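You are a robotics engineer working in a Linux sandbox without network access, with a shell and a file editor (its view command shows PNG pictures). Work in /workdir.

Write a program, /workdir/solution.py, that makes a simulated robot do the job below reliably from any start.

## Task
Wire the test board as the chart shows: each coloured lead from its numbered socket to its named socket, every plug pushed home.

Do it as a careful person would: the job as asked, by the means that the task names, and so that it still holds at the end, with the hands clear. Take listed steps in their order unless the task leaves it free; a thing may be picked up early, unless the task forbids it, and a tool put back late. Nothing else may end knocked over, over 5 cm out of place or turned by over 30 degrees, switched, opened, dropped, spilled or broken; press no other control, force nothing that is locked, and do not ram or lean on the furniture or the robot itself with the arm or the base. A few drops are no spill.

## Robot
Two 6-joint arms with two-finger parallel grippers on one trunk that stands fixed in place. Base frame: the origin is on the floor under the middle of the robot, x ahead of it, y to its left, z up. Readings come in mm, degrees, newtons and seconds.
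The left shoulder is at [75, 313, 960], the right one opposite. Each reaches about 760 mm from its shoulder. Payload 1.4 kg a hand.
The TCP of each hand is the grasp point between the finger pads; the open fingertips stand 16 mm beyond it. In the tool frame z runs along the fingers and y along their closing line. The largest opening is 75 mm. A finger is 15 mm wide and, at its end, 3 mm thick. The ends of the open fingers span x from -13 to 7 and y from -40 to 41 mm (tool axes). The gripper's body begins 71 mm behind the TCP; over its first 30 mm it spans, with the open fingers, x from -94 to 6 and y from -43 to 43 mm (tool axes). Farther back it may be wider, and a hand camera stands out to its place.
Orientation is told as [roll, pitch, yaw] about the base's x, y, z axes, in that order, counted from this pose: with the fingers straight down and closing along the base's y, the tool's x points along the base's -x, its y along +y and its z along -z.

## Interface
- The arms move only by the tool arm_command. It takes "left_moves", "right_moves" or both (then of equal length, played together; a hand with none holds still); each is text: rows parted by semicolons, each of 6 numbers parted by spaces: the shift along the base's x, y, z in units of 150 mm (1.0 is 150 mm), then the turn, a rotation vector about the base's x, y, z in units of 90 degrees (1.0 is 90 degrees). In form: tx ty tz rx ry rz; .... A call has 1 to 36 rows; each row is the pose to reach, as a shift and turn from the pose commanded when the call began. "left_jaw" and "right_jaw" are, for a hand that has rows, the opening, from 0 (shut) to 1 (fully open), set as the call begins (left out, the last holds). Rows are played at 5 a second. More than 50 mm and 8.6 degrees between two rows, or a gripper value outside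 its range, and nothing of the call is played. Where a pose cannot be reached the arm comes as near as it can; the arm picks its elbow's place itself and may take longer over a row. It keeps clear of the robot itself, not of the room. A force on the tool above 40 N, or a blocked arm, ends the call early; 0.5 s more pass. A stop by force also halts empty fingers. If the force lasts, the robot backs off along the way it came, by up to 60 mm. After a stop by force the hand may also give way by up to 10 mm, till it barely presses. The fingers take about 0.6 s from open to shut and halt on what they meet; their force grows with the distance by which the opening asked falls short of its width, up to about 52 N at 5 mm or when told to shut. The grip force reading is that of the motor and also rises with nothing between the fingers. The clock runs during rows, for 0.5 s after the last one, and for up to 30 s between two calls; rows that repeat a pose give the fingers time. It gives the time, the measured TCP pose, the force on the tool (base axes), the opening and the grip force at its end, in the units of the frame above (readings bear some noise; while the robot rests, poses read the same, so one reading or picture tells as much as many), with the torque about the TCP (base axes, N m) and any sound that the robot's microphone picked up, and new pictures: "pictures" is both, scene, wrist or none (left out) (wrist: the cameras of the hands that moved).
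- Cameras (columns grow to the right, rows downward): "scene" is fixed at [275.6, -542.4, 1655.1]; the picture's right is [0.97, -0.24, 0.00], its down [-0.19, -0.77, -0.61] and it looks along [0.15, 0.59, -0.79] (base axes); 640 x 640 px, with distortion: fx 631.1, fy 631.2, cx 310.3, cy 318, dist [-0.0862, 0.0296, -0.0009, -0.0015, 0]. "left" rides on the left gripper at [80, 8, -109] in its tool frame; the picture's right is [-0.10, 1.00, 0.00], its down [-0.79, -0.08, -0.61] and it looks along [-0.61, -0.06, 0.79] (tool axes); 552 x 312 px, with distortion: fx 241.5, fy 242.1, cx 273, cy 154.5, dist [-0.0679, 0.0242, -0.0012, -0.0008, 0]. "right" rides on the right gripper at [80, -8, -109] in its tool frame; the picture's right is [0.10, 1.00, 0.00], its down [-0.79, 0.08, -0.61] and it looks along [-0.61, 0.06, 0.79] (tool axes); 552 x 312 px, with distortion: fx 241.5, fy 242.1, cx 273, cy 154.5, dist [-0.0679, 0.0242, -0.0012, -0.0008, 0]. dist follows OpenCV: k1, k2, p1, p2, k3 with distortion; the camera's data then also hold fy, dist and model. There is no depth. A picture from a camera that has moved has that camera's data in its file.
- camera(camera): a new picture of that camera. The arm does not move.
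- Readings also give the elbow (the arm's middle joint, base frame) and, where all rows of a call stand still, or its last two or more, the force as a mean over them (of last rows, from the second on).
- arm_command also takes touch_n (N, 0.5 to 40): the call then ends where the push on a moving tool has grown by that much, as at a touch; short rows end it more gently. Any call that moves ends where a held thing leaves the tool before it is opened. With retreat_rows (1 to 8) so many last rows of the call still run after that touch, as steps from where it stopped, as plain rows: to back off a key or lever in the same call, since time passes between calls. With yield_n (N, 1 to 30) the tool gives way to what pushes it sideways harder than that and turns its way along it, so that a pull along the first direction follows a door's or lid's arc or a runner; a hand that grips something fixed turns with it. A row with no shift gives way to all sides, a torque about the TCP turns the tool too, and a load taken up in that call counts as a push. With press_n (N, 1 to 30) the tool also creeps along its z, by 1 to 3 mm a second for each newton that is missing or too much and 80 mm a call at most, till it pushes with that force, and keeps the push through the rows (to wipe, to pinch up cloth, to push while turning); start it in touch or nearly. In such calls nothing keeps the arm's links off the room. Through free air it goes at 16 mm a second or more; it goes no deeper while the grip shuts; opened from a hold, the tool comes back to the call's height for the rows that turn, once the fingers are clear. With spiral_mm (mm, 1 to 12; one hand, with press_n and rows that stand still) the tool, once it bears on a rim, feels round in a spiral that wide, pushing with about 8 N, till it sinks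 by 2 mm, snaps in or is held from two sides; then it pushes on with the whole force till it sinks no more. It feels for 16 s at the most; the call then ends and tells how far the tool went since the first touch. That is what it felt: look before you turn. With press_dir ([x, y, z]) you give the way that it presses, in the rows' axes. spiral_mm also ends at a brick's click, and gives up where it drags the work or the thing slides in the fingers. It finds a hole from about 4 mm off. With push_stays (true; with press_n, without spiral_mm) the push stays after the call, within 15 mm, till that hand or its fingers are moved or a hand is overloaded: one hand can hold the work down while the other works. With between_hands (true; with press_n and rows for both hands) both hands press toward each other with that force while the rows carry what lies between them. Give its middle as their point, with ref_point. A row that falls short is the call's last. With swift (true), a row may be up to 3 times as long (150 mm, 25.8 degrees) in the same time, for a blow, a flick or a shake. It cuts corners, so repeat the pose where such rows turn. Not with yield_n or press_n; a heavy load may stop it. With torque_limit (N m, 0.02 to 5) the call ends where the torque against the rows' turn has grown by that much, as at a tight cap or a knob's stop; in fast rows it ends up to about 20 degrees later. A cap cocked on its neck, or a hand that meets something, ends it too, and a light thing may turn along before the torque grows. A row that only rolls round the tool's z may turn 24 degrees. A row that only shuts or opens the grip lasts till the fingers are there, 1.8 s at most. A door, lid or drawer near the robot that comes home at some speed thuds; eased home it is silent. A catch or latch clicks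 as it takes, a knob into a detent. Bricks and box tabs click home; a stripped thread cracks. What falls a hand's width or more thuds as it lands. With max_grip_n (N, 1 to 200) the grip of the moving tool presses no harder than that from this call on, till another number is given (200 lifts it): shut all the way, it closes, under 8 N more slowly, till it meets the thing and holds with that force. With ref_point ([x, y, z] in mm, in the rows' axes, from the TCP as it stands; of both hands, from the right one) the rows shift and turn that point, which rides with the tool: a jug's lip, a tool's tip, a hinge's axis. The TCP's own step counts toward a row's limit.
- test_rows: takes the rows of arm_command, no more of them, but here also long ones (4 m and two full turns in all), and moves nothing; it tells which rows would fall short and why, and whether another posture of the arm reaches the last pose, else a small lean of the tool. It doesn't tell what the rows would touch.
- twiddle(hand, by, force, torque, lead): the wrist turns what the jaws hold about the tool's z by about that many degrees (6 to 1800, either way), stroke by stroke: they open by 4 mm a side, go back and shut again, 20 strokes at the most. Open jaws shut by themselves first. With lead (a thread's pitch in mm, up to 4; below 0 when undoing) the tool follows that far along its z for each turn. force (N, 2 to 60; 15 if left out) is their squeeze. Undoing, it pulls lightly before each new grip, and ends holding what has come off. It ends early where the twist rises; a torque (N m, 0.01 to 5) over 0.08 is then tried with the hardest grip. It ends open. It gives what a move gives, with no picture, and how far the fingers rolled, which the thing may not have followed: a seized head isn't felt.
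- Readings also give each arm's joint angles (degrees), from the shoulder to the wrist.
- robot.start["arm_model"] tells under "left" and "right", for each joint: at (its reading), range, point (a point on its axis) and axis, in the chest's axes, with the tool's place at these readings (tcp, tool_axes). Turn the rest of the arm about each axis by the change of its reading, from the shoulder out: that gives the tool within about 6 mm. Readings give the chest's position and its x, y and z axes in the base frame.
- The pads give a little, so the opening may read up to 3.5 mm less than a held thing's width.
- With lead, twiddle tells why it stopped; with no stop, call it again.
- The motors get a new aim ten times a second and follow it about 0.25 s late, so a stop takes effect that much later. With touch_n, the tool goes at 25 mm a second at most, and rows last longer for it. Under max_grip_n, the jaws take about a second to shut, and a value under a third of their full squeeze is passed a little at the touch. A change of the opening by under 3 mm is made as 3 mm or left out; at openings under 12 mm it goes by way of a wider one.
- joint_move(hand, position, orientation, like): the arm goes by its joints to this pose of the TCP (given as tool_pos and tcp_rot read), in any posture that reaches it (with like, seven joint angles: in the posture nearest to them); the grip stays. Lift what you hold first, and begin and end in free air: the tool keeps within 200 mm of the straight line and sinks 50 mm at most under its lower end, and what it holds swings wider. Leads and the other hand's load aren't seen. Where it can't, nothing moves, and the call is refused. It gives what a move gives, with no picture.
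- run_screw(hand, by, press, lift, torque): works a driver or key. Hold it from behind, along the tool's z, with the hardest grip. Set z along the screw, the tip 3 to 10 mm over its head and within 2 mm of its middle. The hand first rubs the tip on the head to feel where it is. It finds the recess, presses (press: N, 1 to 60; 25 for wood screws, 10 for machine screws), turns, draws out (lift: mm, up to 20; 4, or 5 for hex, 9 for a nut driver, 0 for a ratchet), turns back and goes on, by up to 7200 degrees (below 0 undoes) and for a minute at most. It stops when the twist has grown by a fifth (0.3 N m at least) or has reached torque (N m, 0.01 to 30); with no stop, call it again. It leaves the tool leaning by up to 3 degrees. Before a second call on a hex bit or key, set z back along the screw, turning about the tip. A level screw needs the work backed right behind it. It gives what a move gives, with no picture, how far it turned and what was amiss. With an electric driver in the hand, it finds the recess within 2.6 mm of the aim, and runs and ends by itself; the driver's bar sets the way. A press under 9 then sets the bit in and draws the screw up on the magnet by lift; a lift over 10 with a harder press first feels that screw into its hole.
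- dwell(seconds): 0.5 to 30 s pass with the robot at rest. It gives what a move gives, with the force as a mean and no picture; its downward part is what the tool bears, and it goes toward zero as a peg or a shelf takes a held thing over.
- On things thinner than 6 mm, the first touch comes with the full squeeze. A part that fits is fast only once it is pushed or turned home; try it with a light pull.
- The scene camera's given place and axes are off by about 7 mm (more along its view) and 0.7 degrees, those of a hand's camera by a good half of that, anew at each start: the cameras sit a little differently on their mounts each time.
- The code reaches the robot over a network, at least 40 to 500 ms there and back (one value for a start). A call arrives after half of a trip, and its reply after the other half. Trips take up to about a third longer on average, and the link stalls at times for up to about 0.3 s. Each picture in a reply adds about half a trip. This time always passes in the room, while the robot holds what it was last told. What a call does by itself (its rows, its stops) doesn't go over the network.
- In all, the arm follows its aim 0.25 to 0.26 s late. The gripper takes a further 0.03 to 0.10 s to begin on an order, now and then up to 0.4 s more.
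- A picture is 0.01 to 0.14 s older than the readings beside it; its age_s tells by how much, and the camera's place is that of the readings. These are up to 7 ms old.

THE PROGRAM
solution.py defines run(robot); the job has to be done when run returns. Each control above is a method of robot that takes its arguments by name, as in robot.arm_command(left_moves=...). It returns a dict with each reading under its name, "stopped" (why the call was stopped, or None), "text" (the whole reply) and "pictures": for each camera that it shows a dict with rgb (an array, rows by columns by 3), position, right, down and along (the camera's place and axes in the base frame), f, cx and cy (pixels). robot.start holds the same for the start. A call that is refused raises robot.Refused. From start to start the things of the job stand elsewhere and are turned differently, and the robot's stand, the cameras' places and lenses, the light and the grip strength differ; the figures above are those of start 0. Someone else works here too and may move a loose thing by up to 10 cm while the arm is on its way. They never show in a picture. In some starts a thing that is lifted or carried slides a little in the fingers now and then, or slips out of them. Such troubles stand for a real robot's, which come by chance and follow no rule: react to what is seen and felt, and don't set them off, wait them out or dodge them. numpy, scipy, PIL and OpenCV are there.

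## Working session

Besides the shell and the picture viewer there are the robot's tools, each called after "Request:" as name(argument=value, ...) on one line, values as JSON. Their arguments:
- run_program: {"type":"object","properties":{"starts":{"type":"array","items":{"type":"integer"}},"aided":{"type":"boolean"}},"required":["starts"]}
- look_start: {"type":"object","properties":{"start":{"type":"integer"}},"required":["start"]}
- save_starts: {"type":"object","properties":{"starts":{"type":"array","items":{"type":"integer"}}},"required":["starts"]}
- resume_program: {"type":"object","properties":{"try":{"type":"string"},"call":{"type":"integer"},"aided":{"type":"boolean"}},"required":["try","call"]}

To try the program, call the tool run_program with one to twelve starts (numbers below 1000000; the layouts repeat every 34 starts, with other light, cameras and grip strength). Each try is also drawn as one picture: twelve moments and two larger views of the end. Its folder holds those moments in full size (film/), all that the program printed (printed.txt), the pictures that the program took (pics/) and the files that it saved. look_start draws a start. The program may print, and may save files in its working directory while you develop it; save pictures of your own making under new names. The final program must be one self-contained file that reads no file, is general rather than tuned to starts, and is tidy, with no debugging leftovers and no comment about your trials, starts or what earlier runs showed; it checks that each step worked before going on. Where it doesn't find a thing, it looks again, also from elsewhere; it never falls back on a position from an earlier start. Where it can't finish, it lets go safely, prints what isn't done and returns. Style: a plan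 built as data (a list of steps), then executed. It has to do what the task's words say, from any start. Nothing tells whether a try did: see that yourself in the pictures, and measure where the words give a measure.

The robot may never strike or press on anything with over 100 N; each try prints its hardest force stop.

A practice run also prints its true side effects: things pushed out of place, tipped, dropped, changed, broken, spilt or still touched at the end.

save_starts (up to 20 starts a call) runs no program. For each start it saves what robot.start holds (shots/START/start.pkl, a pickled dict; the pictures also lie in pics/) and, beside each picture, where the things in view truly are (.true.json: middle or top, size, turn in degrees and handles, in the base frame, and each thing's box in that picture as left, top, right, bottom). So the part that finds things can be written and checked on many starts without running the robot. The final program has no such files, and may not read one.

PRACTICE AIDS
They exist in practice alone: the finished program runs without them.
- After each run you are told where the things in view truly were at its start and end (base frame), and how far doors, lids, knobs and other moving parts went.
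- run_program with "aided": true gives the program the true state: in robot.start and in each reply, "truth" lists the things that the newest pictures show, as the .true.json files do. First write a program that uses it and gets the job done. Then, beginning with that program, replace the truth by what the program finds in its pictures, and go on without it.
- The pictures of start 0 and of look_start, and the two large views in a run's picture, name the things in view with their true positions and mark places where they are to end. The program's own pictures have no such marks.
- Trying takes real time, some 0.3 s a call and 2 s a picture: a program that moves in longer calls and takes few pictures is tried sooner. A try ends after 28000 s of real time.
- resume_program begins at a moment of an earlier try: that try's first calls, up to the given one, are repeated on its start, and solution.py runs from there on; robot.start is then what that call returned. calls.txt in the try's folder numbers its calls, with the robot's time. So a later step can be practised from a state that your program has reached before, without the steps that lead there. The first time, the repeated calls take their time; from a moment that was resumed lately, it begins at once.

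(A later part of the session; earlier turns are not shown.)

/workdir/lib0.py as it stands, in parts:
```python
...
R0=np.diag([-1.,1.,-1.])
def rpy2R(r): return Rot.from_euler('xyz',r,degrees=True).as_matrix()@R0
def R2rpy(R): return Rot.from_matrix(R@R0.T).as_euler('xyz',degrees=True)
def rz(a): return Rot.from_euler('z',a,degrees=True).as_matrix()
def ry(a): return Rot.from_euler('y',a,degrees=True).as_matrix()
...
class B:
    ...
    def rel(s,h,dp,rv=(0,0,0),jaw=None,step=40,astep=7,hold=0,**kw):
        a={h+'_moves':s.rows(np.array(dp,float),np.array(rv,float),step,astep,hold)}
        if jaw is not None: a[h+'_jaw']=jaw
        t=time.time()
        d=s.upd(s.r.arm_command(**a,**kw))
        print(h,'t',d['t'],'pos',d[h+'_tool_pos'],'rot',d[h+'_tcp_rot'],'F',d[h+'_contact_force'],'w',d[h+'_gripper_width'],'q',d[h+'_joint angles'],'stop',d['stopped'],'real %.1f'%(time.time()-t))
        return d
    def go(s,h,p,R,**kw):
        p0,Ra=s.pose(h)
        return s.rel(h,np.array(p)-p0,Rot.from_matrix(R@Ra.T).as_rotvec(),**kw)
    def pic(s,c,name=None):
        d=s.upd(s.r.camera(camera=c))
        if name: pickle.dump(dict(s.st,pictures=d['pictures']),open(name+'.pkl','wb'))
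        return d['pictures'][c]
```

```bash
cd /workdir; ls -R runs/003_start0 | head -70; cut -c1-600 runs/003_start0/printed.txt; cut -c1-200 runs/003_start0/calls.txt
```

```text
runs/003_start0:
a0.pkl
a1.pkl
a2.pkl
a3.pkl
a4.pkl
a5.pkl
a6.pkl
calls.txt
film
film.png
pics
printed.txt
s0.pkl
s3.pkl
s6.pkl
solution.py

runs/003_start0/film:
00_0s.png
01_3s.png
02_3s.png
03_10s.png
04_11s.png
05_11s.png
06_19s.png
07_19s.png
08_24s.png
09_25s.png
10_25s.png
11_26s.png

runs/003_start0/pics:
000_left.json
000_left.png
000_right.json
000_right.png
000_scene.json
000_scene.png
002_right.json
002_right.png
003_scene.json
003_scene.png
005_right.json
005_right.png
007_right.json
007_right.png
010_right.json
010_right.png
011_scene.json
011_scene.png
013_right.json
013_right.png
017_right.json
017_right.png
019_right.json
019_right.png
021_scene.json
021_scene.png
/workdir/runs/003_start0 ['.link', 'solution.py', 'printed.txt', 'pics']
dict_keys(['stopped', 'text', 't', 'left_tool_pos', 'left_tcp_rot', 'left_contact_force', 'left_torque', 'left_gripper_width', 'left_grasp_force', 'left_joint angles', 'left_elbow', 'right_tool_pos', 'right_tcp_rot', 'right_contact_force', 'right_torque', 'right_gripper_width', 'right_grasp_force', 'right_joint angles', 'right_elbow', 'chest position', 'chest axes', 'truth', 'pictures', 'arm_model'])
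right t 2.0 pos [355.2, -254.6, 953.7] rot [-0.2, 14.5, 0.1] F [-6.3, -1.0, -1.2] w 75.0 q [6.9, 29.2, 0.0, 77.9, 87.2, 88.5, 6.6] stop None real 0.5
err [24.8 54.6 -3.7]
pic 0.4862935543060303
right t 4.8 pos [366.7, -221.9, 942.6] rot [0.1, 15.0, 0.1] F [-4.0, -0.6, -1.7] w 75.0 q [11.2, 33.9, 0.0, 73.5, 87.4, 87.1, 10.8] stop None real 0.4
err [ 63.3 171.9 -42.6]
pic 0.3919510841369629
right t 7.0 pos [383.4, -166.2, 922.0] rot [0.1, 15.1, 0.2] F [-8.3, -2.3, -1.3] w 75.0 q [18.1, 42.1, 0.0, 64.6, 87.7, 85.3, 17.4] stop None real 0.4
err [ 66.6 216.2 -72. ]
pic 0.3826470375061035
right t 10.0 pos [428.2, 8.7, 838.5] rot [0.9, 2.7, -0.1] F [3.0, 2.2, 0.7] w 75.0 q [36.1, 73.0, 0.0, 21.8, 86.9, 87.7, 36.1] stop None real 0.6
err [ 11.8  41.3 -18.5]
pic 0.62906813621521
right t 13.6 pos [464.8, -209.4, 797.4] rot [-0.5, 0.5, -0.4] F [4.7, 0.9, -1.3] w 75.0 q [11.5, 50.7, 0.0, 73.9, 55.9, 90.4, 11.9] stop None real 0.6
err [ 5.2 -0.6  2.6]
pic 0.4112520217895508
right t 15.7 pos [473.8, -192.1, 853.5] rot [-0.2, -0.2, 0.4] F [-1.7, 0.1, -1.5] w 75.0 q [13.4, 49.4, 0.0, 63.0, 67.5, 90.2, 13.0] stop None real 0.5
right t 19.3 pos [467.3, -187.8, 789.7] rot [-0.2, -0.4, -90.0] F [4.3, 0.2, -2.1] w 75.0 q [9.6, 41.8, 0.0, 92.0, 46.5, 90.3, 99.6] stop None real 1.0
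err [ 2.7 -2.2  0.3]
pic 0.7085373401641846
right t 24.0 pos [420.9, -50.7, 849.1] rot [0.8, -49.3, -0.8] F [2.7, 3.6, -2.0] w 75.0 q [43.3, 21.7, 0.0, 120.9, -2.9, 121.1, 32.0] stop None real 1.0
err [-0.9  0.7  0.9]
pic 0.5924971103668213
t: 24.0
left_tool_pos: [239.1, 489.2, 970.0]
left_tcp_rot: [0.4, 0.2, 0.3]
left_contact_force: [-0.6, -0.4, -0.8]
left_torque: [0.02, 0.02, 0.0]
left_gripper_width: 75.0
left_grasp_force: 0.0
left_joint angles: [-40.1, 4.4, 0.0, 102.3, 73.2, 90.4, -39.8]
left_elbow: [90.8, 325.9, 1223.0]
right_tool_pos: [420.9, -50.7, 849.1]
right_tcp_rot: [0.8, -49.3, -0.8]
right_contact_force: [2.7, 3.6, -2.0]
right_torque: [0.05, 0.03, -0.05]
right_gripper_width: 75.0
right_grasp_force: 0.0
right_joint angles: [43.3, 21.7, 0.0, 120.9, -2.9, 121.1, 32.0]
right_elbow: [145.0, -218.8, 1205.0]
right joints allow a turn about the tool's z of: [80.0, -150.0]
chest position: [-0.0, 0.3, 960.0]
chest axes: [[1.0, 0.0, 0.0], [0.0, 1.0, 0.0], [0.0, 0.0, 1.0]]
dict_keys(['stopped', 'text', 't', 'left_tool_pos', 'left_tcp_rot', 'left_contact_force', 'left_torque', 'left_gripper_width', 'left_grasp_force', 'left_joint angles', 'left_elbow', 'right_tool_pos', 'right_tcp_rot', 'right_contact_force', 'right_torque', 'right_gripper_width', 'right_grasp_force', 'right_joint angles', 'right_elbow', "right joints allow a turn about the tool's z of", 'chest position', 'chest axes', 'truth', 'pictures'])
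[{'name': 'red lead', 'centre': [463.0, -318.0, 744.0], 'corners': [[443.0, -384.0, 743.0], [473.0, -385.0, 742.0], [490.0, -239.0, 747.0], [449.0, -238.0, 749.0]], 'top_z': 750.0}, {'name': 'red plug', 'centre': [450.0, -218.0, 749.0], 'size': [16.0, 14.0, 43.0], 'yaw': -4.0, 'tilt': 88, 'foot_top_z': [740.0, 758.0]}, {'name': 'red plug', 'centre': [492.0, -220.0, 747.0], 'size': [16.0, 14.0, 43.0], 'yaw': -6.0, 'tilt': 90, 'foot_top_z': [740.0, 754.0]}, {'name': 'green lead', 'centre': [576.0, 424.0, 745.0], 'corners': [[537.0, 347.0, 747.0], [578.0, 347.0, 748.0], [608.0, 482.0, 744.0], [57
{'stopped': None, 'text': 'right hand would fall short: row 1, 2 (row 1: the arm is stretched; short by 323.0 mm and 0.0 degrees; another posture of the arm reaches the last pose)', 'right hand would fall short': 'row 1, 2 (row 1: the arm is stretched; short by 323.0 mm and 0.0 degrees; another posture of the arm reaches the last pose)', 'truth': [{'name': 'red lead', 'centre': [463.0, -318.0, 744.0], 'corners': [[443.0, -384.0, 743.0], [473.0, -385.0, 742.0], [490.0, -239.0, 747.0], [449.0, -238.0, 749.0]], 'top_z': 750.0}, {'name': 'red plug', 'centre': [450.0, -218.0, 749.0], 'size': [16.0,
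1 2.0 s arm_command
2 2.5 s camera
3 3.2 s camera
4 4.8 s arm_command
5 5.4 s camera
6 7.0 s arm_command
7 7.5 s camera
8 10.0 s arm_command
9 10.4 s camera
10 11.1 s camera
11 13.6 s arm_command
12 14.1 s camera
13 15.7 s arm_command
14 19.3 s arm_command
15 19.8 s camera
16 24.0 s arm_command
17 24.4 s camera
18 25.1 s camera
19 25.8 s test_rows
```

```bash
cd /workdir && cat > mont.py <<'EOF'
import sys,cv2,numpy as np
# usage: mont.py out cols scale files...
out,cols,sc=sys.argv[1],int(sys.argv[2]),float(sys.argv[3])
ims=[]
for f in sys.argv[4:]:
    im=cv2.imread(f)
    im=cv2.resize(im,None,fx=sc,fy=sc,interpolation=cv2.INTER_CUBIC if sc>1 else cv2.INTER_AREA)
    cv2.putText(im,f.split('/')[-1][:-4],(3,14),0,0.5,(255,0,255),1)
    ims.append(im)
H=max(i.shape[0] for i in ims);W=max(i.shape[1] for i in ims)
rows=(len(ims)+cols-1)//cols
M=np.zeros((rows*H,cols*W,3),np.uint8)
for k,i in enumerate(ims):
    M[k//cols*H:k//cols*H+i.shape[0],k%cols*W:k%cols*W+i.shape[1]]=i
cv2.imwrite(out,M)
EOF
p=runs/003_start0/pics; python3 mont.py v/m.png 2 1.5 $p/007_right.png $p/010_right.png $p/013_right.png $p/017_right.png $p/019_right.png $p/005_right.png;  python3 mont.py v/m2.png 2 1.2 $p/011_scene.png $p/021_scene.png
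```

```text
(no output)
```

View /workdir/v/m.png

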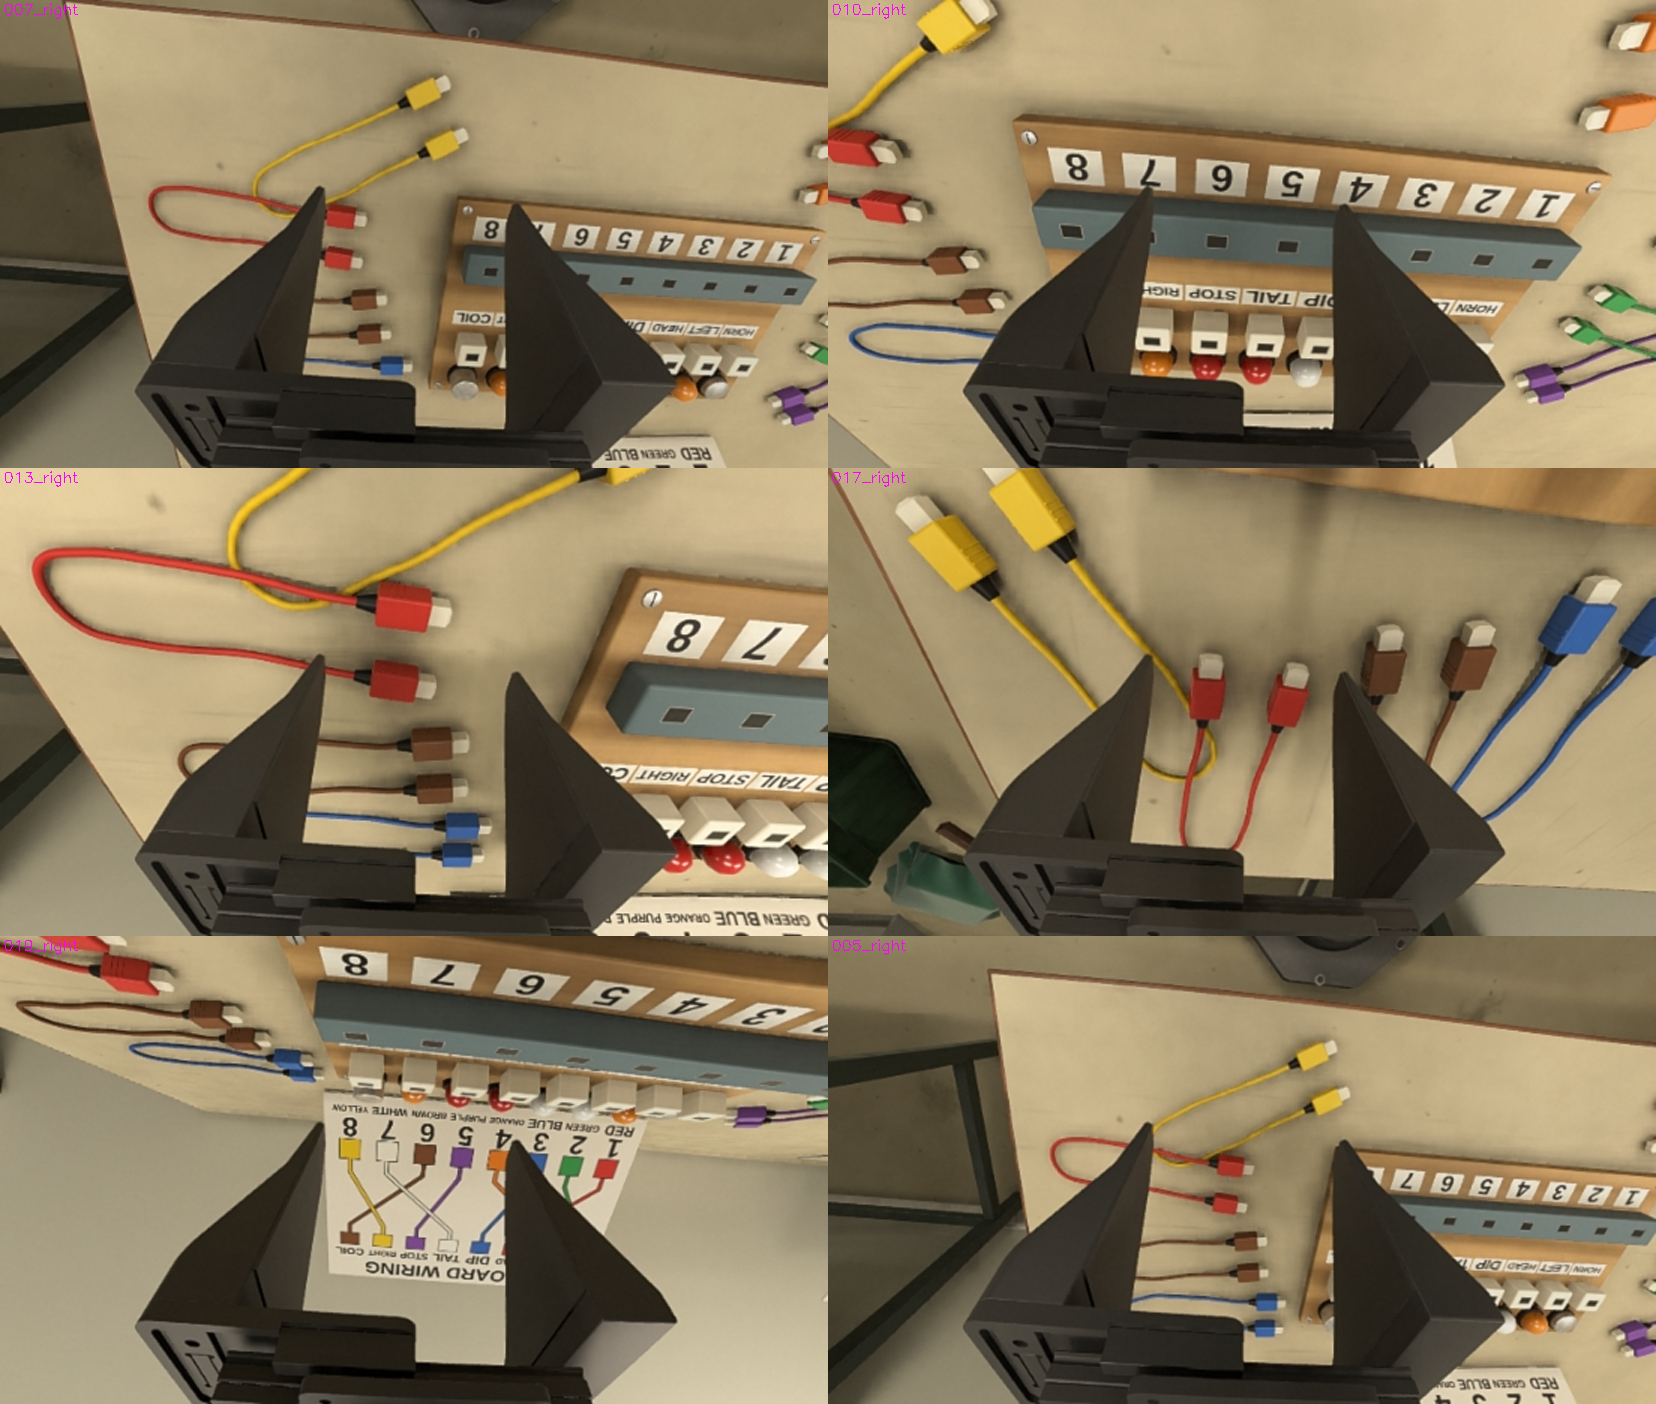

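View /workdir/v/m2.png

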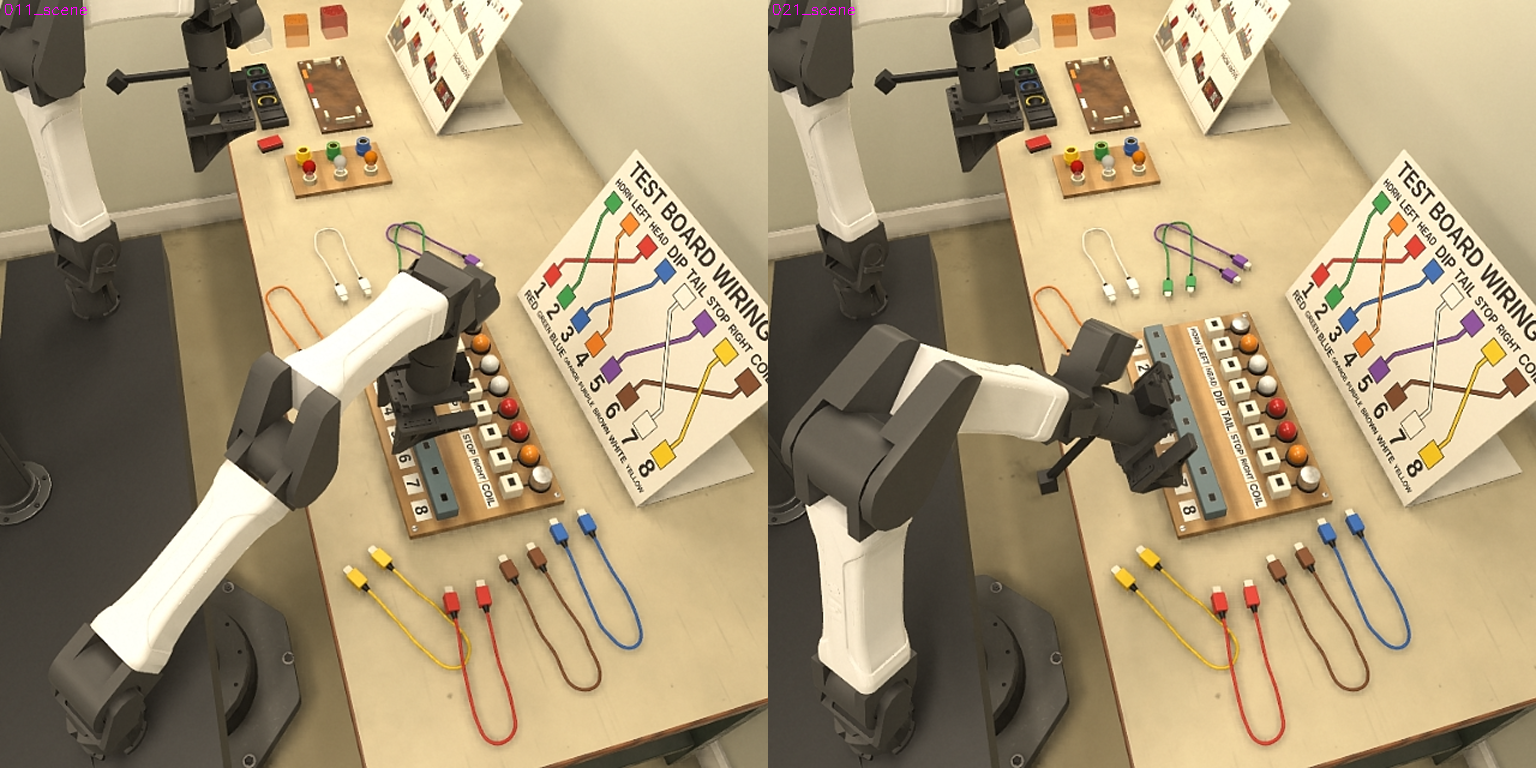

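```bash
cd /workdir && cat > kin.py <<'EOF'
import numpy as np
from scipy.spatial.transform import Rotation as Rot
class Kin:
    """Closed-form kinematics from the arm model."""
    def __init__(s,model,chest,hand):
        m=model[hand]; P=np.array(m['point'],float)+chest; s.at=np.array(m['at'],float)
        s.P=P; s.A=np.array(m['axis'],float); s.range=np.array(m['range'],float)
        s.tcp=np.array(m['tcp'])+chest; s.T=np.array(m['tool_axes'],float).T
    def fk(s,q):
        R=np.eye(3);t=np.zeros(3);pts=[]
        for i in range(7):
            pts.append(R@s.P[i]+t)
            if i==2: continue
            Ri=Rot.from_rotvec(s.A[i]/np.linalg.norm(s.A[i])*np.radians(q[i]-s.at[i])).as_matrix()
            t=t+R@(s.P[i]-Ri@s.P[i]); R=R@Ri
        return R@s.tcp+t,R@s.T,np.array(pts)
if __name__=='__main__':
    import pickle
    from lib0 import *
    np.set_printoptions(precision=2,suppress=True)
    d=pickle.load(open('shots/0/start.pkl','rb'))
    for h in('left','right'):
        k=Kin(d['arm_model'],np.array(d['chest position']),h)
        for q in ([0,0,0,90,90,90,0],[0,0,0,0,0,90,0],[10,0,0,90,90,90,0],[0,0,0,90,90,100,0],[0,0,0,90,90,90,10]):
            p,R,pts=k.fk(q); print(h,q,p,R2rpy(R)); 
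            if q[0]==0 and q[5]==90 and q[6]==0: print(pts)
    for i in range(7):
        a=pickle.load(open(f'runs/003_start0/a{i}.pkl','rb'))
        p,R,_=k.fk(a['right_joint angles']); print(p-a['right_tool_pos'],R2rpy(R)-a['right_tcp_rot'])
EOF
python3 kin.py
```

```text
left [0, 0, 0, 90, 90, 90, 0] [ 281.01  300.32 1043.71] [ 0.  0. -0.]
[[  60.    300.3   919.1 ]
 [  80.01  300.32  960.  ]
 [  80.01  300.32  960.  ]
 [  79.99  300.28 1223.98]
 [ 324.97  300.27 1283.95]
 [ 364.53  300.34 1209.99]
 [ 325.01  300.27 1174.65]]
left [0, 0, 0, 0, 0, 90, 0] [  63.98  300.33 1709.19] [-180.   -0.  180.]
[[  60.    300.3   919.1 ]
 [  80.01  300.32  960.  ]
 [  80.01  300.32  960.  ]
 [  79.99  300.28 1223.98]
 [  20.02  300.28 1468.96]
 [ -19.54  300.36 1542.91]
 [  19.98  300.28 1578.26]]
left [10, 0, 0, 90, 90, 90, 0] [ 277.66  261.94 1043.71] [  0.   0. -10.]
left [0, 0, 0, 90, 90, 100, 0] [ 281.01  329.19 1046.23] [10.  0. -0.]
left [0, 0, 0, 90, 90, 90, 10] [ 281.67  292.68 1043.71] [ 0.  0. 10.]
right [0, 0, 0, 90, 90, 90, 0] [ 281.02 -299.73 1043.72] [-0.    0.01  0.01]
[[  60.   -299.7   919.1 ]
 [  80.04 -299.68  960.  ]
 [  80.04 -299.68  960.  ]
 [  80.03 -299.7  1223.95]
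 [ 325.04 -299.64 1283.96]
 [ 364.5  -299.65 1210.02]
 [ 325.02 -299.73 1174.66]]
right [0, 0, 0, 0, 0, 90, 0] [  64.05 -299.73 1709.2 ] [180.    -0.01 179.99]
[[  60.   -299.7   919.1 ]
 [  80.04 -299.68  960.  ]
 [  80.04 -299.68  960.  ]
 [  80.03 -299.7  1223.95]
 [  20.03 -299.65 1468.96]
 [ -19.43 -299.65 1542.9 ]
 [  20.05 -299.73 1578.26]]
right [10, 0, 0, 90, 90, 90, 0] [ 277.67 -261.35 1043.72] [-0.    0.01 10.01]
right [0, 0, 0, 90, 90, 100, 0] [ 281.02 -328.61 1046.26] [-10.     0.01   0.01]
right [0, 0, 0, 90, 90, 90, 10] [ 281.69 -292.09 1043.72] [-0.    0.01 -9.99]
[0.47 0.13 0.21] [ 0.01 -0.12 -0.  ]
[ 0.03 -0.13 -0.14] [-0.09  0.08 -0.07]
[-0.08  0.27  0.25] [-0.02  0.04 -0.08]
[-0.36  0.1   0.06] [-0.05  0.03  0.09]
[0.17 0.13 0.14] [ 0.   -0.09  0.01]
[0.11 0.07 0.29] [-0.05  0.05  0.01]
[-0.3   0.18 -0.34] [-0.06  0.08  0.11]
```

```bash
cd /workdir && cat >> lib0.py <<'EOF'
import cv2
def camK(p): return np.array([[p['f'],0,p['cx']],[0,p['fy'],p['cy']],[0,0,1.]])
def camR(p): return np.array([p['right'],p['down'],p['along']],float)
def proj(p,X):
    X=np.atleast_2d(np.array(X,float)); Y=(X-p['position'])@camR(p).T
    return cv2.projectPoints(Y,np.zeros(3),np.zeros(3),camK(p),np.array(p['dist'],float))[0][:,0]
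def ray(p,uv):
    n=cv2.undistortPoints(np.array(uv,float).reshape(-1,1,2),camK(p),np.array(p['dist'],float))[:,0]
    return np.c_[n,np.ones(len(n))]@camR(p)
def onz(p,uv,z):
    r=ray(p,uv); return p['position']+r*((z-p['position'][2])/r[:,2])[:,None]
EOF
cat > t.py <<'EOF'
from lib0 import *
np.set_printoptions(precision=1,suppress=True)
for i in (2,3,4,5):
    a=pickle.load(open(f'runs/003_start0/a{i}.pkl','rb'))
    p=a['pictures']['right']
    X=[];U=[]
    for t in a['truth']:
        if 'plug' in t['name'] and 'box' in t:
            b=t['box']; print(i,t['name'],t['centre'],b,proj(p,t['centre'])[0]-[(b[0]+b[2])/2,(b[1]+b[3])/2])
EOF
python3 t.py; python3 -c "
import pickle
a=pickle.load(open('/workdir/runs/003_start0/a4.pkl','rb'));print(a['truth'][1])
a=pickle.load(open('/workdir/runs/003_start0/s6.pkl','rb'));print([t['name'] for t in a['truth']])"
```

```text
{'name': 'red plug', 'centre': [450.0, -218.0, 749.0], 'size': [16.0, 14.0, 43.0], 'yaw': -4.0, 'tilt': 88, 'foot_top_z': [740.0, 758.0]}
['red lead', 'red plug', 'red plug', 'green lead', 'green plug', 'green plug', 'blue lead', 'blue plug', 'blue plug', 'orange lead', 'orange plug', 'orange plug', 'purple lead', 'purple plug', 'purple plug', 'brown lead']
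```

```bash
cd /workdir && cat > t.py <<'EOF'
from lib0 import *
np.set_printoptions(precision=1,suppress=True)
ims=[]
for i in (2,3,4,5):
    a=pickle.load(open(f'runs/003_start0/a{i}.pkl','rb'))
    p=a['pictures']['right']
    im=cv2.resize(p['rgb'][...,::-1],None,fx=1.5,fy=1.5,interpolation=cv2.INTER_CUBIC)
    for t in a['truth']:
        if 'plug' in t['name']:
            u=proj(p,t['centre'])[0]*1.5+.25
            if abs(u).max()<2000: cv2.circle(im,tuple(int(round(v)) for v in u),3,(255,0,255),-1)
    u=proj(p,a['right_tool_pos'])[0]*1.5+.25; cv2.circle(im,tuple(int(round(v)) for v in u),3,(255,255,0),-1)
    ims.append(im)
cv2.imwrite('v/m.png',np.vstack([np.hstack(ims[:2]),np.hstack(ims[2:])]))
EOF
python3 t.py
```

```text
(no output)
```

View /workdir/v/m.png

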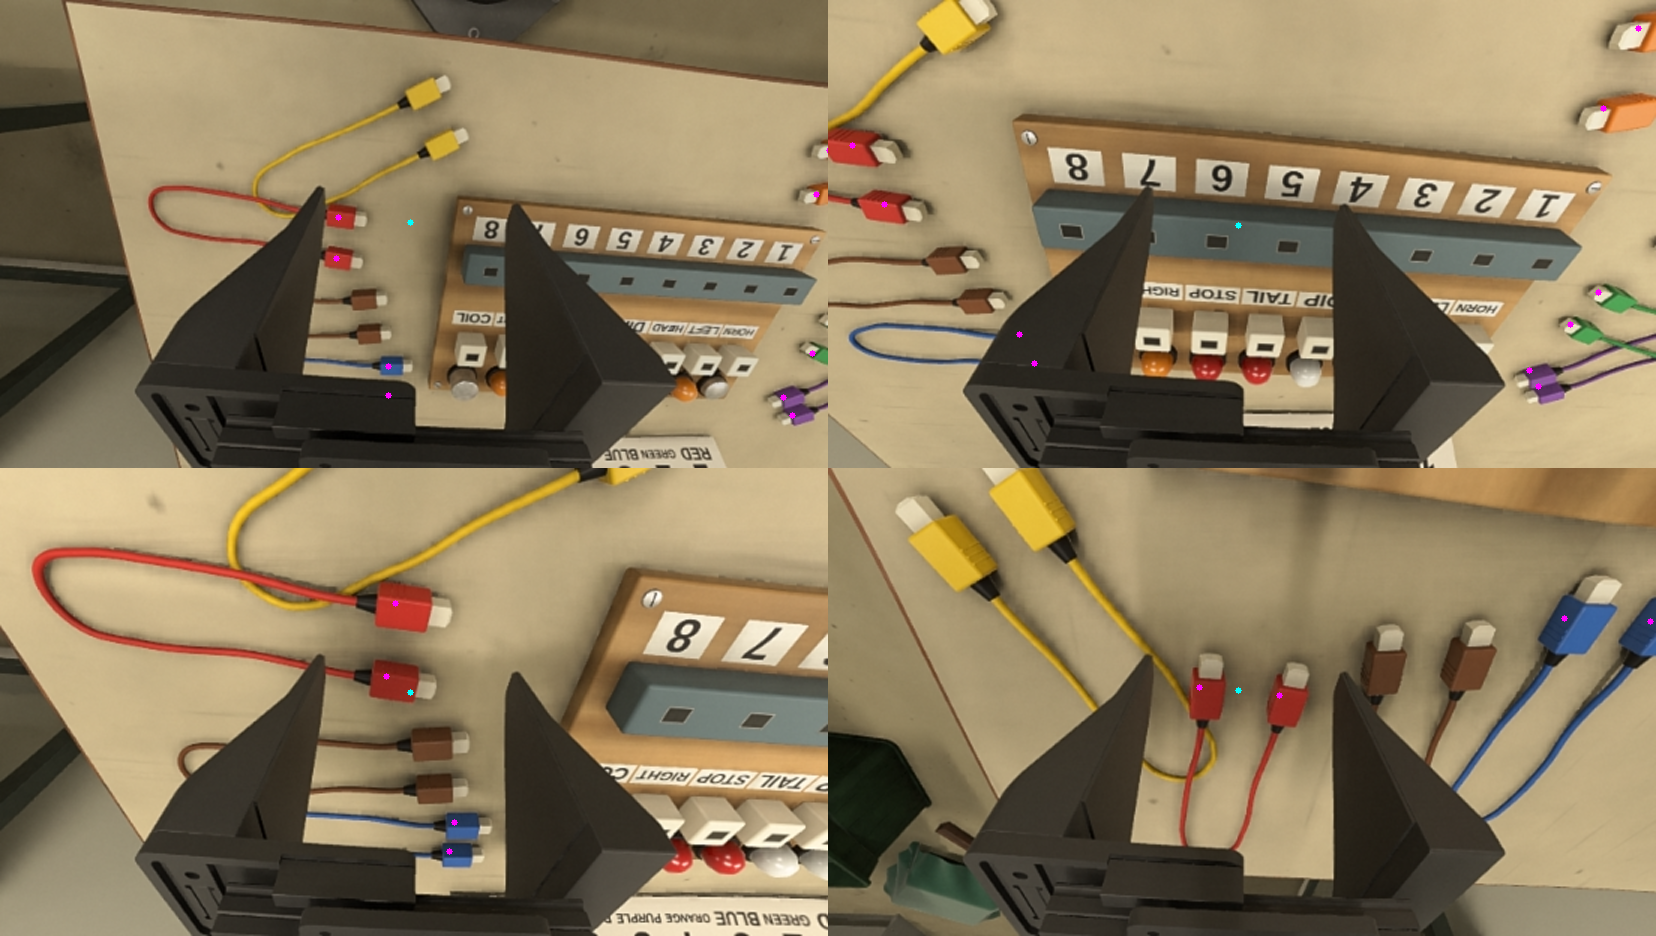

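```bash
cd /workdir && cat >> lib0.py <<'EOF'
RANGE=np.array([[-148,173],[-88,118],[2,175],[-88,88],[2,178],[-118,118]],float)
def ik(h,p,R):
    s=1 if h=='left' else -1
    W=np.array(p,float)-166.3*R[:,2]-44*R[:,0]
    d=W-[60,300*s,960]
    az=np.degrees(np.arctan2(d[1],d[0]))
    M=rz(-az)@R@R0.T   # Ry(-phi)Rx(b)Rz(c)
    a,b,c=Rot.from_matrix(M).as_euler('YXZ',degrees=True)
    phi=-a
    r=np.hypot(d[0],d[1])-20-74*np.sin(np.radians(phi)); z=d[2]+74*np.cos(np.radians(phi))
    L1,L2=264,np.hypot(245,60); D=np.hypot(r,z)
    ce=(D*D-L1*L1-L2*L2)/(2*L1*L2)
    if abs(ce)>1: return None,-(D-L1-L2)/3-10
    e=np.arccos(ce)
    q2=np.degrees(np.arctan2(r,z)-np.arctan2(L2*np.sin(e),L1+L2*np.cos(e)))
    q4=np.degrees(e)+np.degrees(np.arctan2(60,245))
    q=np.array([-s*az,q2,q4,180-phi-q2-q4,90+s*b,s*c])
    m=np.minimum(q-RANGE[:,0],RANGE[:,1]-q); m[2]=min(m[2],q4-14)
    return q,m.min()
EOF
cat > t.py <<'EOF'
from lib0 import *
np.set_printoptions(precision=1,suppress=True)
for i in range(7):
    a=pickle.load(open(f'runs/003_start0/a{i}.pkl','rb'))
    for h in ('left','right'):
        print(ik(h,a[h+'_tool_pos'],rpy2R(a[h+'_tcp_rot']))[0],a[h+'_joint angles']) if h=='right' or i==0 else 0
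print(ik('right',(400,-200,1130),ry(-80)@R0))
print(ik('left',(380,30,880),rz(-90)@ry(-52)@R0))
print(ik('left',(400,-20,1100),rz(-90)@ry(-52)@R0))
EOF
python3 t.py
cat lib0.py > solution.py; cat >> solution.py <<'EOF'
def run(robot):
    b=B(robot)
    h='right'
    R=rz(-96)@R0
    b.go(h,(490,-220,830),R,jaw=0.5)
    b.go(h,(490,-220,790),R)
    b.pic(h)
    b.go(h,(489,-222,760),R)
    b.pic(h)
    b.rel(h,(0,0,-10),touch_n=6)
    b.rel(h,(0,0,2))
    b.pic(h)
    b.rel(h,(0,0,0),jaw=0,hold=4)
    print(b.st['text'])
    b.pic(h)
    b.go('left',(380,60,860),rz(-90)@ry(-52)@R0,jaw=1)
    b.go(h,(470,-220,850),R)
    b.pic(h);b.pic('scene');b.pic('left')
    b.go(h,(400,-220,950),ry(-30)@R)
    b.pic(h);b.pic('scene');b.pic('left')
    b.go(h,(400,-220,1130),ry(-70)@R0)
    b.pic(h);b.pic('scene');b.pic('left')
    for i in range(6):
        b.pic('left',f'l{i}'); print([ (t['centre'],t['yaw'],t['tilt']) for t in b.st['truth'] if t['name']=='red plug'])
    b.go('left',(400,-20,1100),rz(-90)@ry(-52)@R0)
    b.pic('left')
EOF
```

```text
[-40.1   4.5 102.2  73.2  90.4 -39.8] [-40.1, 4.4, 0.0, 102.3, 73.2, 90.4, -39.8]
[ 6.9 29.2 78.  87.2 88.5  6.6] [6.9, 29.2, 0.0, 77.9, 87.2, 88.5, 6.6]
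[11.2 33.8 73.5 87.3 87.  10.8] [11.2, 33.9, 0.0, 73.5, 87.4, 87.1, 10.8]
[18.1 42.1 64.6 87.6 85.3 17.3] [18.1, 42.1, 0.0, 64.6, 87.7, 85.3, 17.4]
[36.1 73.2 21.4 87.1 87.7 36.2] [36.1, 73.0, 0.0, 21.8, 86.9, 87.7, 36.1]
[11.5 50.8 73.8 56.  90.4 11.9] [11.5, 50.7, 0.0, 73.9, 55.9, 90.4, 11.9]
[ 9.7 41.8 92.1 46.4 90.4 99.7] [9.6, 41.8, 0.0, 92.0, 46.5, 90.3, 99.6]
[ 43.3  21.7 120.9  -2.9 121.2  32. ] [43.3, 21.7, 0.0, 120.9, -2.9, 121.1, 32.0]
(array([ 28.5, -30.5, 127.6,   4.2, 118.1,   5.4]), np.float64(47.4327652240234))
(array([ 27.4,  19. , 115.4,  15. ,  45.6, -49.9]), np.float64(43.61665782822604))
(array([ 32.4,  24.2,  56.9,  64.5,  48.3, -44.1]), np.float64(23.54626720579715))
```

Request:
run_program(starts=[0], aided=true)

```text
start 0: the program ran to its end; ended at 40 s after 31 calls; force stops 0; side effects: tb red lead b is still touched; picture: runs/004_start0/film.png
truly, at the start (base frame, mm): red lead middle [463.0, -318.0, 744.0]; red plug middle [450.0, -218.0, 749.0], turned -4.0 degrees; red plug middle [492.0, -220.0, 747.0], turned -6.0 degrees; green lead middle [576.0, 424.0, 745.0]; green plug middle [532.0, 328.0, 747.0], turned 164.0 degrees; green plug middle [572.0, 329.0, 747.0], turned 162.0 degrees; blue lead middle [646.0, -258.0, 743.0]; blue plug middle [618.0, -162.0, 747.0], turned 4.0 degrees; blue plug middle [660.0, -159.0, 747.0], turned 5.0 degrees; orange lead middle [344.0, 314.0, 743.0]; orange plug middle [349.0, 213.0, 747.0], turned -165.0 degrees; orange plug middle [389.0, 224.0, 747.0], turned -165.0 degrees; purple lead middle [598.0, 425.0, 744.0]; purple plug middle [642.0, 331.0, 747.0], turned -147.0 degrees; purple plug middle [671.0, 360.0, 747.0], turned -147.0 degrees; brown lead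 middle [572.0, -289.0, 743.0]
truly, at the end (base frame, mm): red lead middle [455.0, -232.0, 1027.0]; red plug middle [452.0, -242.0, 851.0], turned -151.0 degrees; red plug middle [403.0, -223.0, 1123.0], turned 90.0 degrees; green lead middle [576.0, 424.0, 745.0]; green plug middle [532.0, 328.0, 747.0], turned 164.0 degrees; green plug middle [572.0, 329.0, 747.0], turned 162.0 degrees; blue lead middle [646.0, -258.0, 743.0]; blue plug middle [618.0, -162.0, 747.0], turned 4.0 degrees; blue plug middle [660.0, -159.0, 747.0], turned 5.0 degrees; orange lead middle [344.0, 314.0, 743.0]; orange plug middle [349.0, 213.0, 747.0], turned -165.0 degrees; orange plug middle [389.0, 224.0, 747.0], turned -165.0 degrees; purple lead middle [598.0, 425.0, 744.0]; purple plug middle [642.0, 331.0, 747.0], turned -147.0 degrees; purple plug middle [671.0, 360.0, 747.0], turned -147.0 degrees; brown lead middle [572.0, -289.0, 743.0]
w 1 (right hand): the force on the tool changed by as much as was asked; the commanded pose now lies on the row's line, as far along as the tool got real 0.6
right t 10.5 pos [490.2, -222.6, 756.2] rot [0.3, 0.0, -96.5] F [0.5, -0.5, -1.1] w 37.9 q [4.6, 47.9, 0.0, 89.7, 42.1, 90.0, 101.0] stop None real 0.3
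right t 13.4 pos [490.4, -223.0, 755.9] rot [0.3, 0.1, -96.5] F [2.2, 0.2, 0.4] w 15.1 q [4.5, 47.9, 0.0, 89.8, 42.0, 90.0, 101.0] stop None real 1.0
t: 13.4
left_tool_pos: [239.2, 489.2, 970.0]
left_tcp_rot: [0.4, 0.2, 0.3]
left_contact_force: [-0.1, 0.0, 0.1]
left_mean force: [-0.12, -0.11, -0.13]
left_torque: [-0.02, -0.01, 0.0]
left_gripper_width: 75.0
left_grasp_force: 0.1
left_joint angles: [-40.1, 4.4, 0.0, 102.3, 73.2, 90.4, -39.8]
left_elbow: [90.8, 325.9, 1223.0]
right_tool_pos: [490.4, -223.0, 755.9]
right_tcp_rot: [0.3, 0.1, -96.5]
right_contact_force: [2.2, 0.2, 0.4]
right_mean force: [2.05, 0.43, -0.09]
right_torque: [0.0, 0.01, -0.01]
right_gripper_width: 15.1
right_grasp_force: 51.9
right_joint angles: [4.5, 47.9, 0.0, 89.8, 42.0, 90.0, 101.0]
right_elbow: [275.1, -282.8, 1136.8]
right joints allow a turn about the tool's z of: [10.0, -220.0]
chest position: [-0.0, 0.3, 960.0]
chest axes: [[1.0, 0.0, 0.0], [0.0, 1.0, 0.0], [0.0, 0.0, 1.0]]
left t 18.2 pos [380.8, 61.2, 861.6] rot [-0.2, -51.9, -89.6] F [1.3, -0.6, 0.3] w 75.0 q [22.9, 19.4, 0.0, 119.1, 15.1, 43.6, -55.4] stop None real 1.9
right t 19.8 pos [471.0, -217.6, 851.3] rot [-0.3, -0.1, -95.8] F [-2.7, -1.4, -1.2] w 15.0 q [5.4, 35.1, 0.0, 88.2, 57.0, 90.0, 101.2] stop None real 1.4
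right t 23.9 pos [398.0, -220.3, 948.9] rot [29.5, 2.8, -94.8] F [3.0, 0.4, 1.2] w 15.1 q [8.1, -10.0, 0.0, 128.5, 32.0, 93.9, 102.6] stop None real 1.3
right t 30.0 pos [397.5, -223.6, 1128.6] rot [1.8, -69.3, -1.4] F [0.6, -0.3, 0.5] w 15.1 q [20.7, -27.5, 0.0, 117.1, 22.4, 108.8, 8.1] stop None real 3.0
[([452.0, -241.0, 852.0], -151.0, 3), ([403.0, -223.0, 1123.0], 89.0, 21)]
[([452.0, -242.0, 851.0], -151.0, 3), ([403.0, -223.0, 1123.0], 89.0, 21)]
[([452.0, -242.0, 851.0], -151.0, 3), ([403.0, -223.0, 1123.0], 89.0, 21)]
[([452.0, -242.0, 851.0], -151.0, 3), ([403.0, -223.0, 1123.0], 89.0, 21)]
[([452.0, -242.0, 851.0], -151.0, 3), ([403.0, -223.0, 1123.0], 89.0, 21)]
[([452.0, -242.0, 851.0], -151.0, 3), ([403.0, -223.0, 1123.0], 90.0, 21)]
left t 38.9 pos [399.5, -21.1, 1101.7] rot [0.7, -52.5, -90.9] F [-5.3, 3.5, -4.5] w 75.0 q [32.5, 24.0, 0.0, 57.1, 64.0, 47.9, -44.3] stop None real 1.0
```

```bash
cd /workdir && p=runs/004_start0/pics; ls $p/*.png | tr '\n' ' '; head -6 runs/004_start0/printed.txt | cut -c1-170; python3 mont.py v/m.png 3 1 $(ls $p/*_right.png | tail -n +2) $(ls $p/*_left.png | sed -n '2,4p;11p');  python3 mont.py v/m2.png 3 0.9 $(ls $p/*_scene.png | tail -n +2)
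```

```text
runs/004_start0/pics/000_left.png runs/004_start0/pics/000_right.png runs/004_start0/pics/000_scene.png runs/004_start0/pics/003_right.png runs/004_start0/pics/006_right.png runs/004_start0/pics/009_right.png runs/004_start0/pics/012_right.png runs/004_start0/pics/016_right.png runs/004_start0/pics/017_scene.png runs/004_start0/pics/018_left.png runs/004_start0/pics/020_right.png runs/004_start0/pics/021_scene.png runs/004_start0/pics/022_left.png runs/004_start0/pics/025_right.png runs/004_start0/pics/026_scene.png runs/004_start0/pics/027_left.png runs/004_start0/pics/028_left.png runs/004_start0/pics/029_left.png runs/004_start0/pics/030_left.png runs/004_start0/pics/031_left.png runs/004_start0/pics/032_left.png runs/004_start0/pics/033_left.png runs/004_start0/pics/036_left.png right t 3.6 pos [488.9, -218.6, 830.8] rot [0.0, 0.3, -95.5] F [-4.6, -1.1, -0.4] w 37.9 q [5.0, 40.3, 0.0, 84.4, 55.2, 89.7, 100.5] stop None real 1.0
right t 5.0 pos [490.4, -219.7, 788.6] rot [-0.2, -0.2, -96.2] F [-0.9, 0.1, 1.8] w 37.9 q [5.0, 44.6, 0.0, 87.2, 48.4, 90.2, 101.2] stop None real 0.3
right t 6.9 pos [490.3, -222.3, 761.0] rot [0.3, -0.1, -96.4] F [-0.7, -0.3, 0.6] w 37.9 q [4.6, 47.3, 0.0, 89.5, 42.9, 90.2, 101.0] stop None real 0.5
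right t 9.4 pos [489.9, -222.5, 755.3] rot [0.3, 0.0, -96.5] F [0.1, 0.4, 1.1] w 37.9 q [4.6, 47.9, 0.0, 89.9, 41.9, 90.0, 101.0] stop stopped in row 1 (right hand): the 
right t 10.5 pos [490.2, -222.6, 756.2] rot [0.3, 0.0, -96.5] F [0.5, -0.5, -1.1] w 37.9 q [4.6, 47.9, 0.0, 89.7, 42.1, 90.0, 101.0] stop None real 0.3
right t 13.4 pos [490.4, -223.0, 755.9] rot [0.3, 0.1, -96.5] F [2.2, 0.2, 0.4] w 15.1 q [4.5, 47.9, 0.0, 89.8, 42.0, 90.0, 101.0] stop None real 1.0
```

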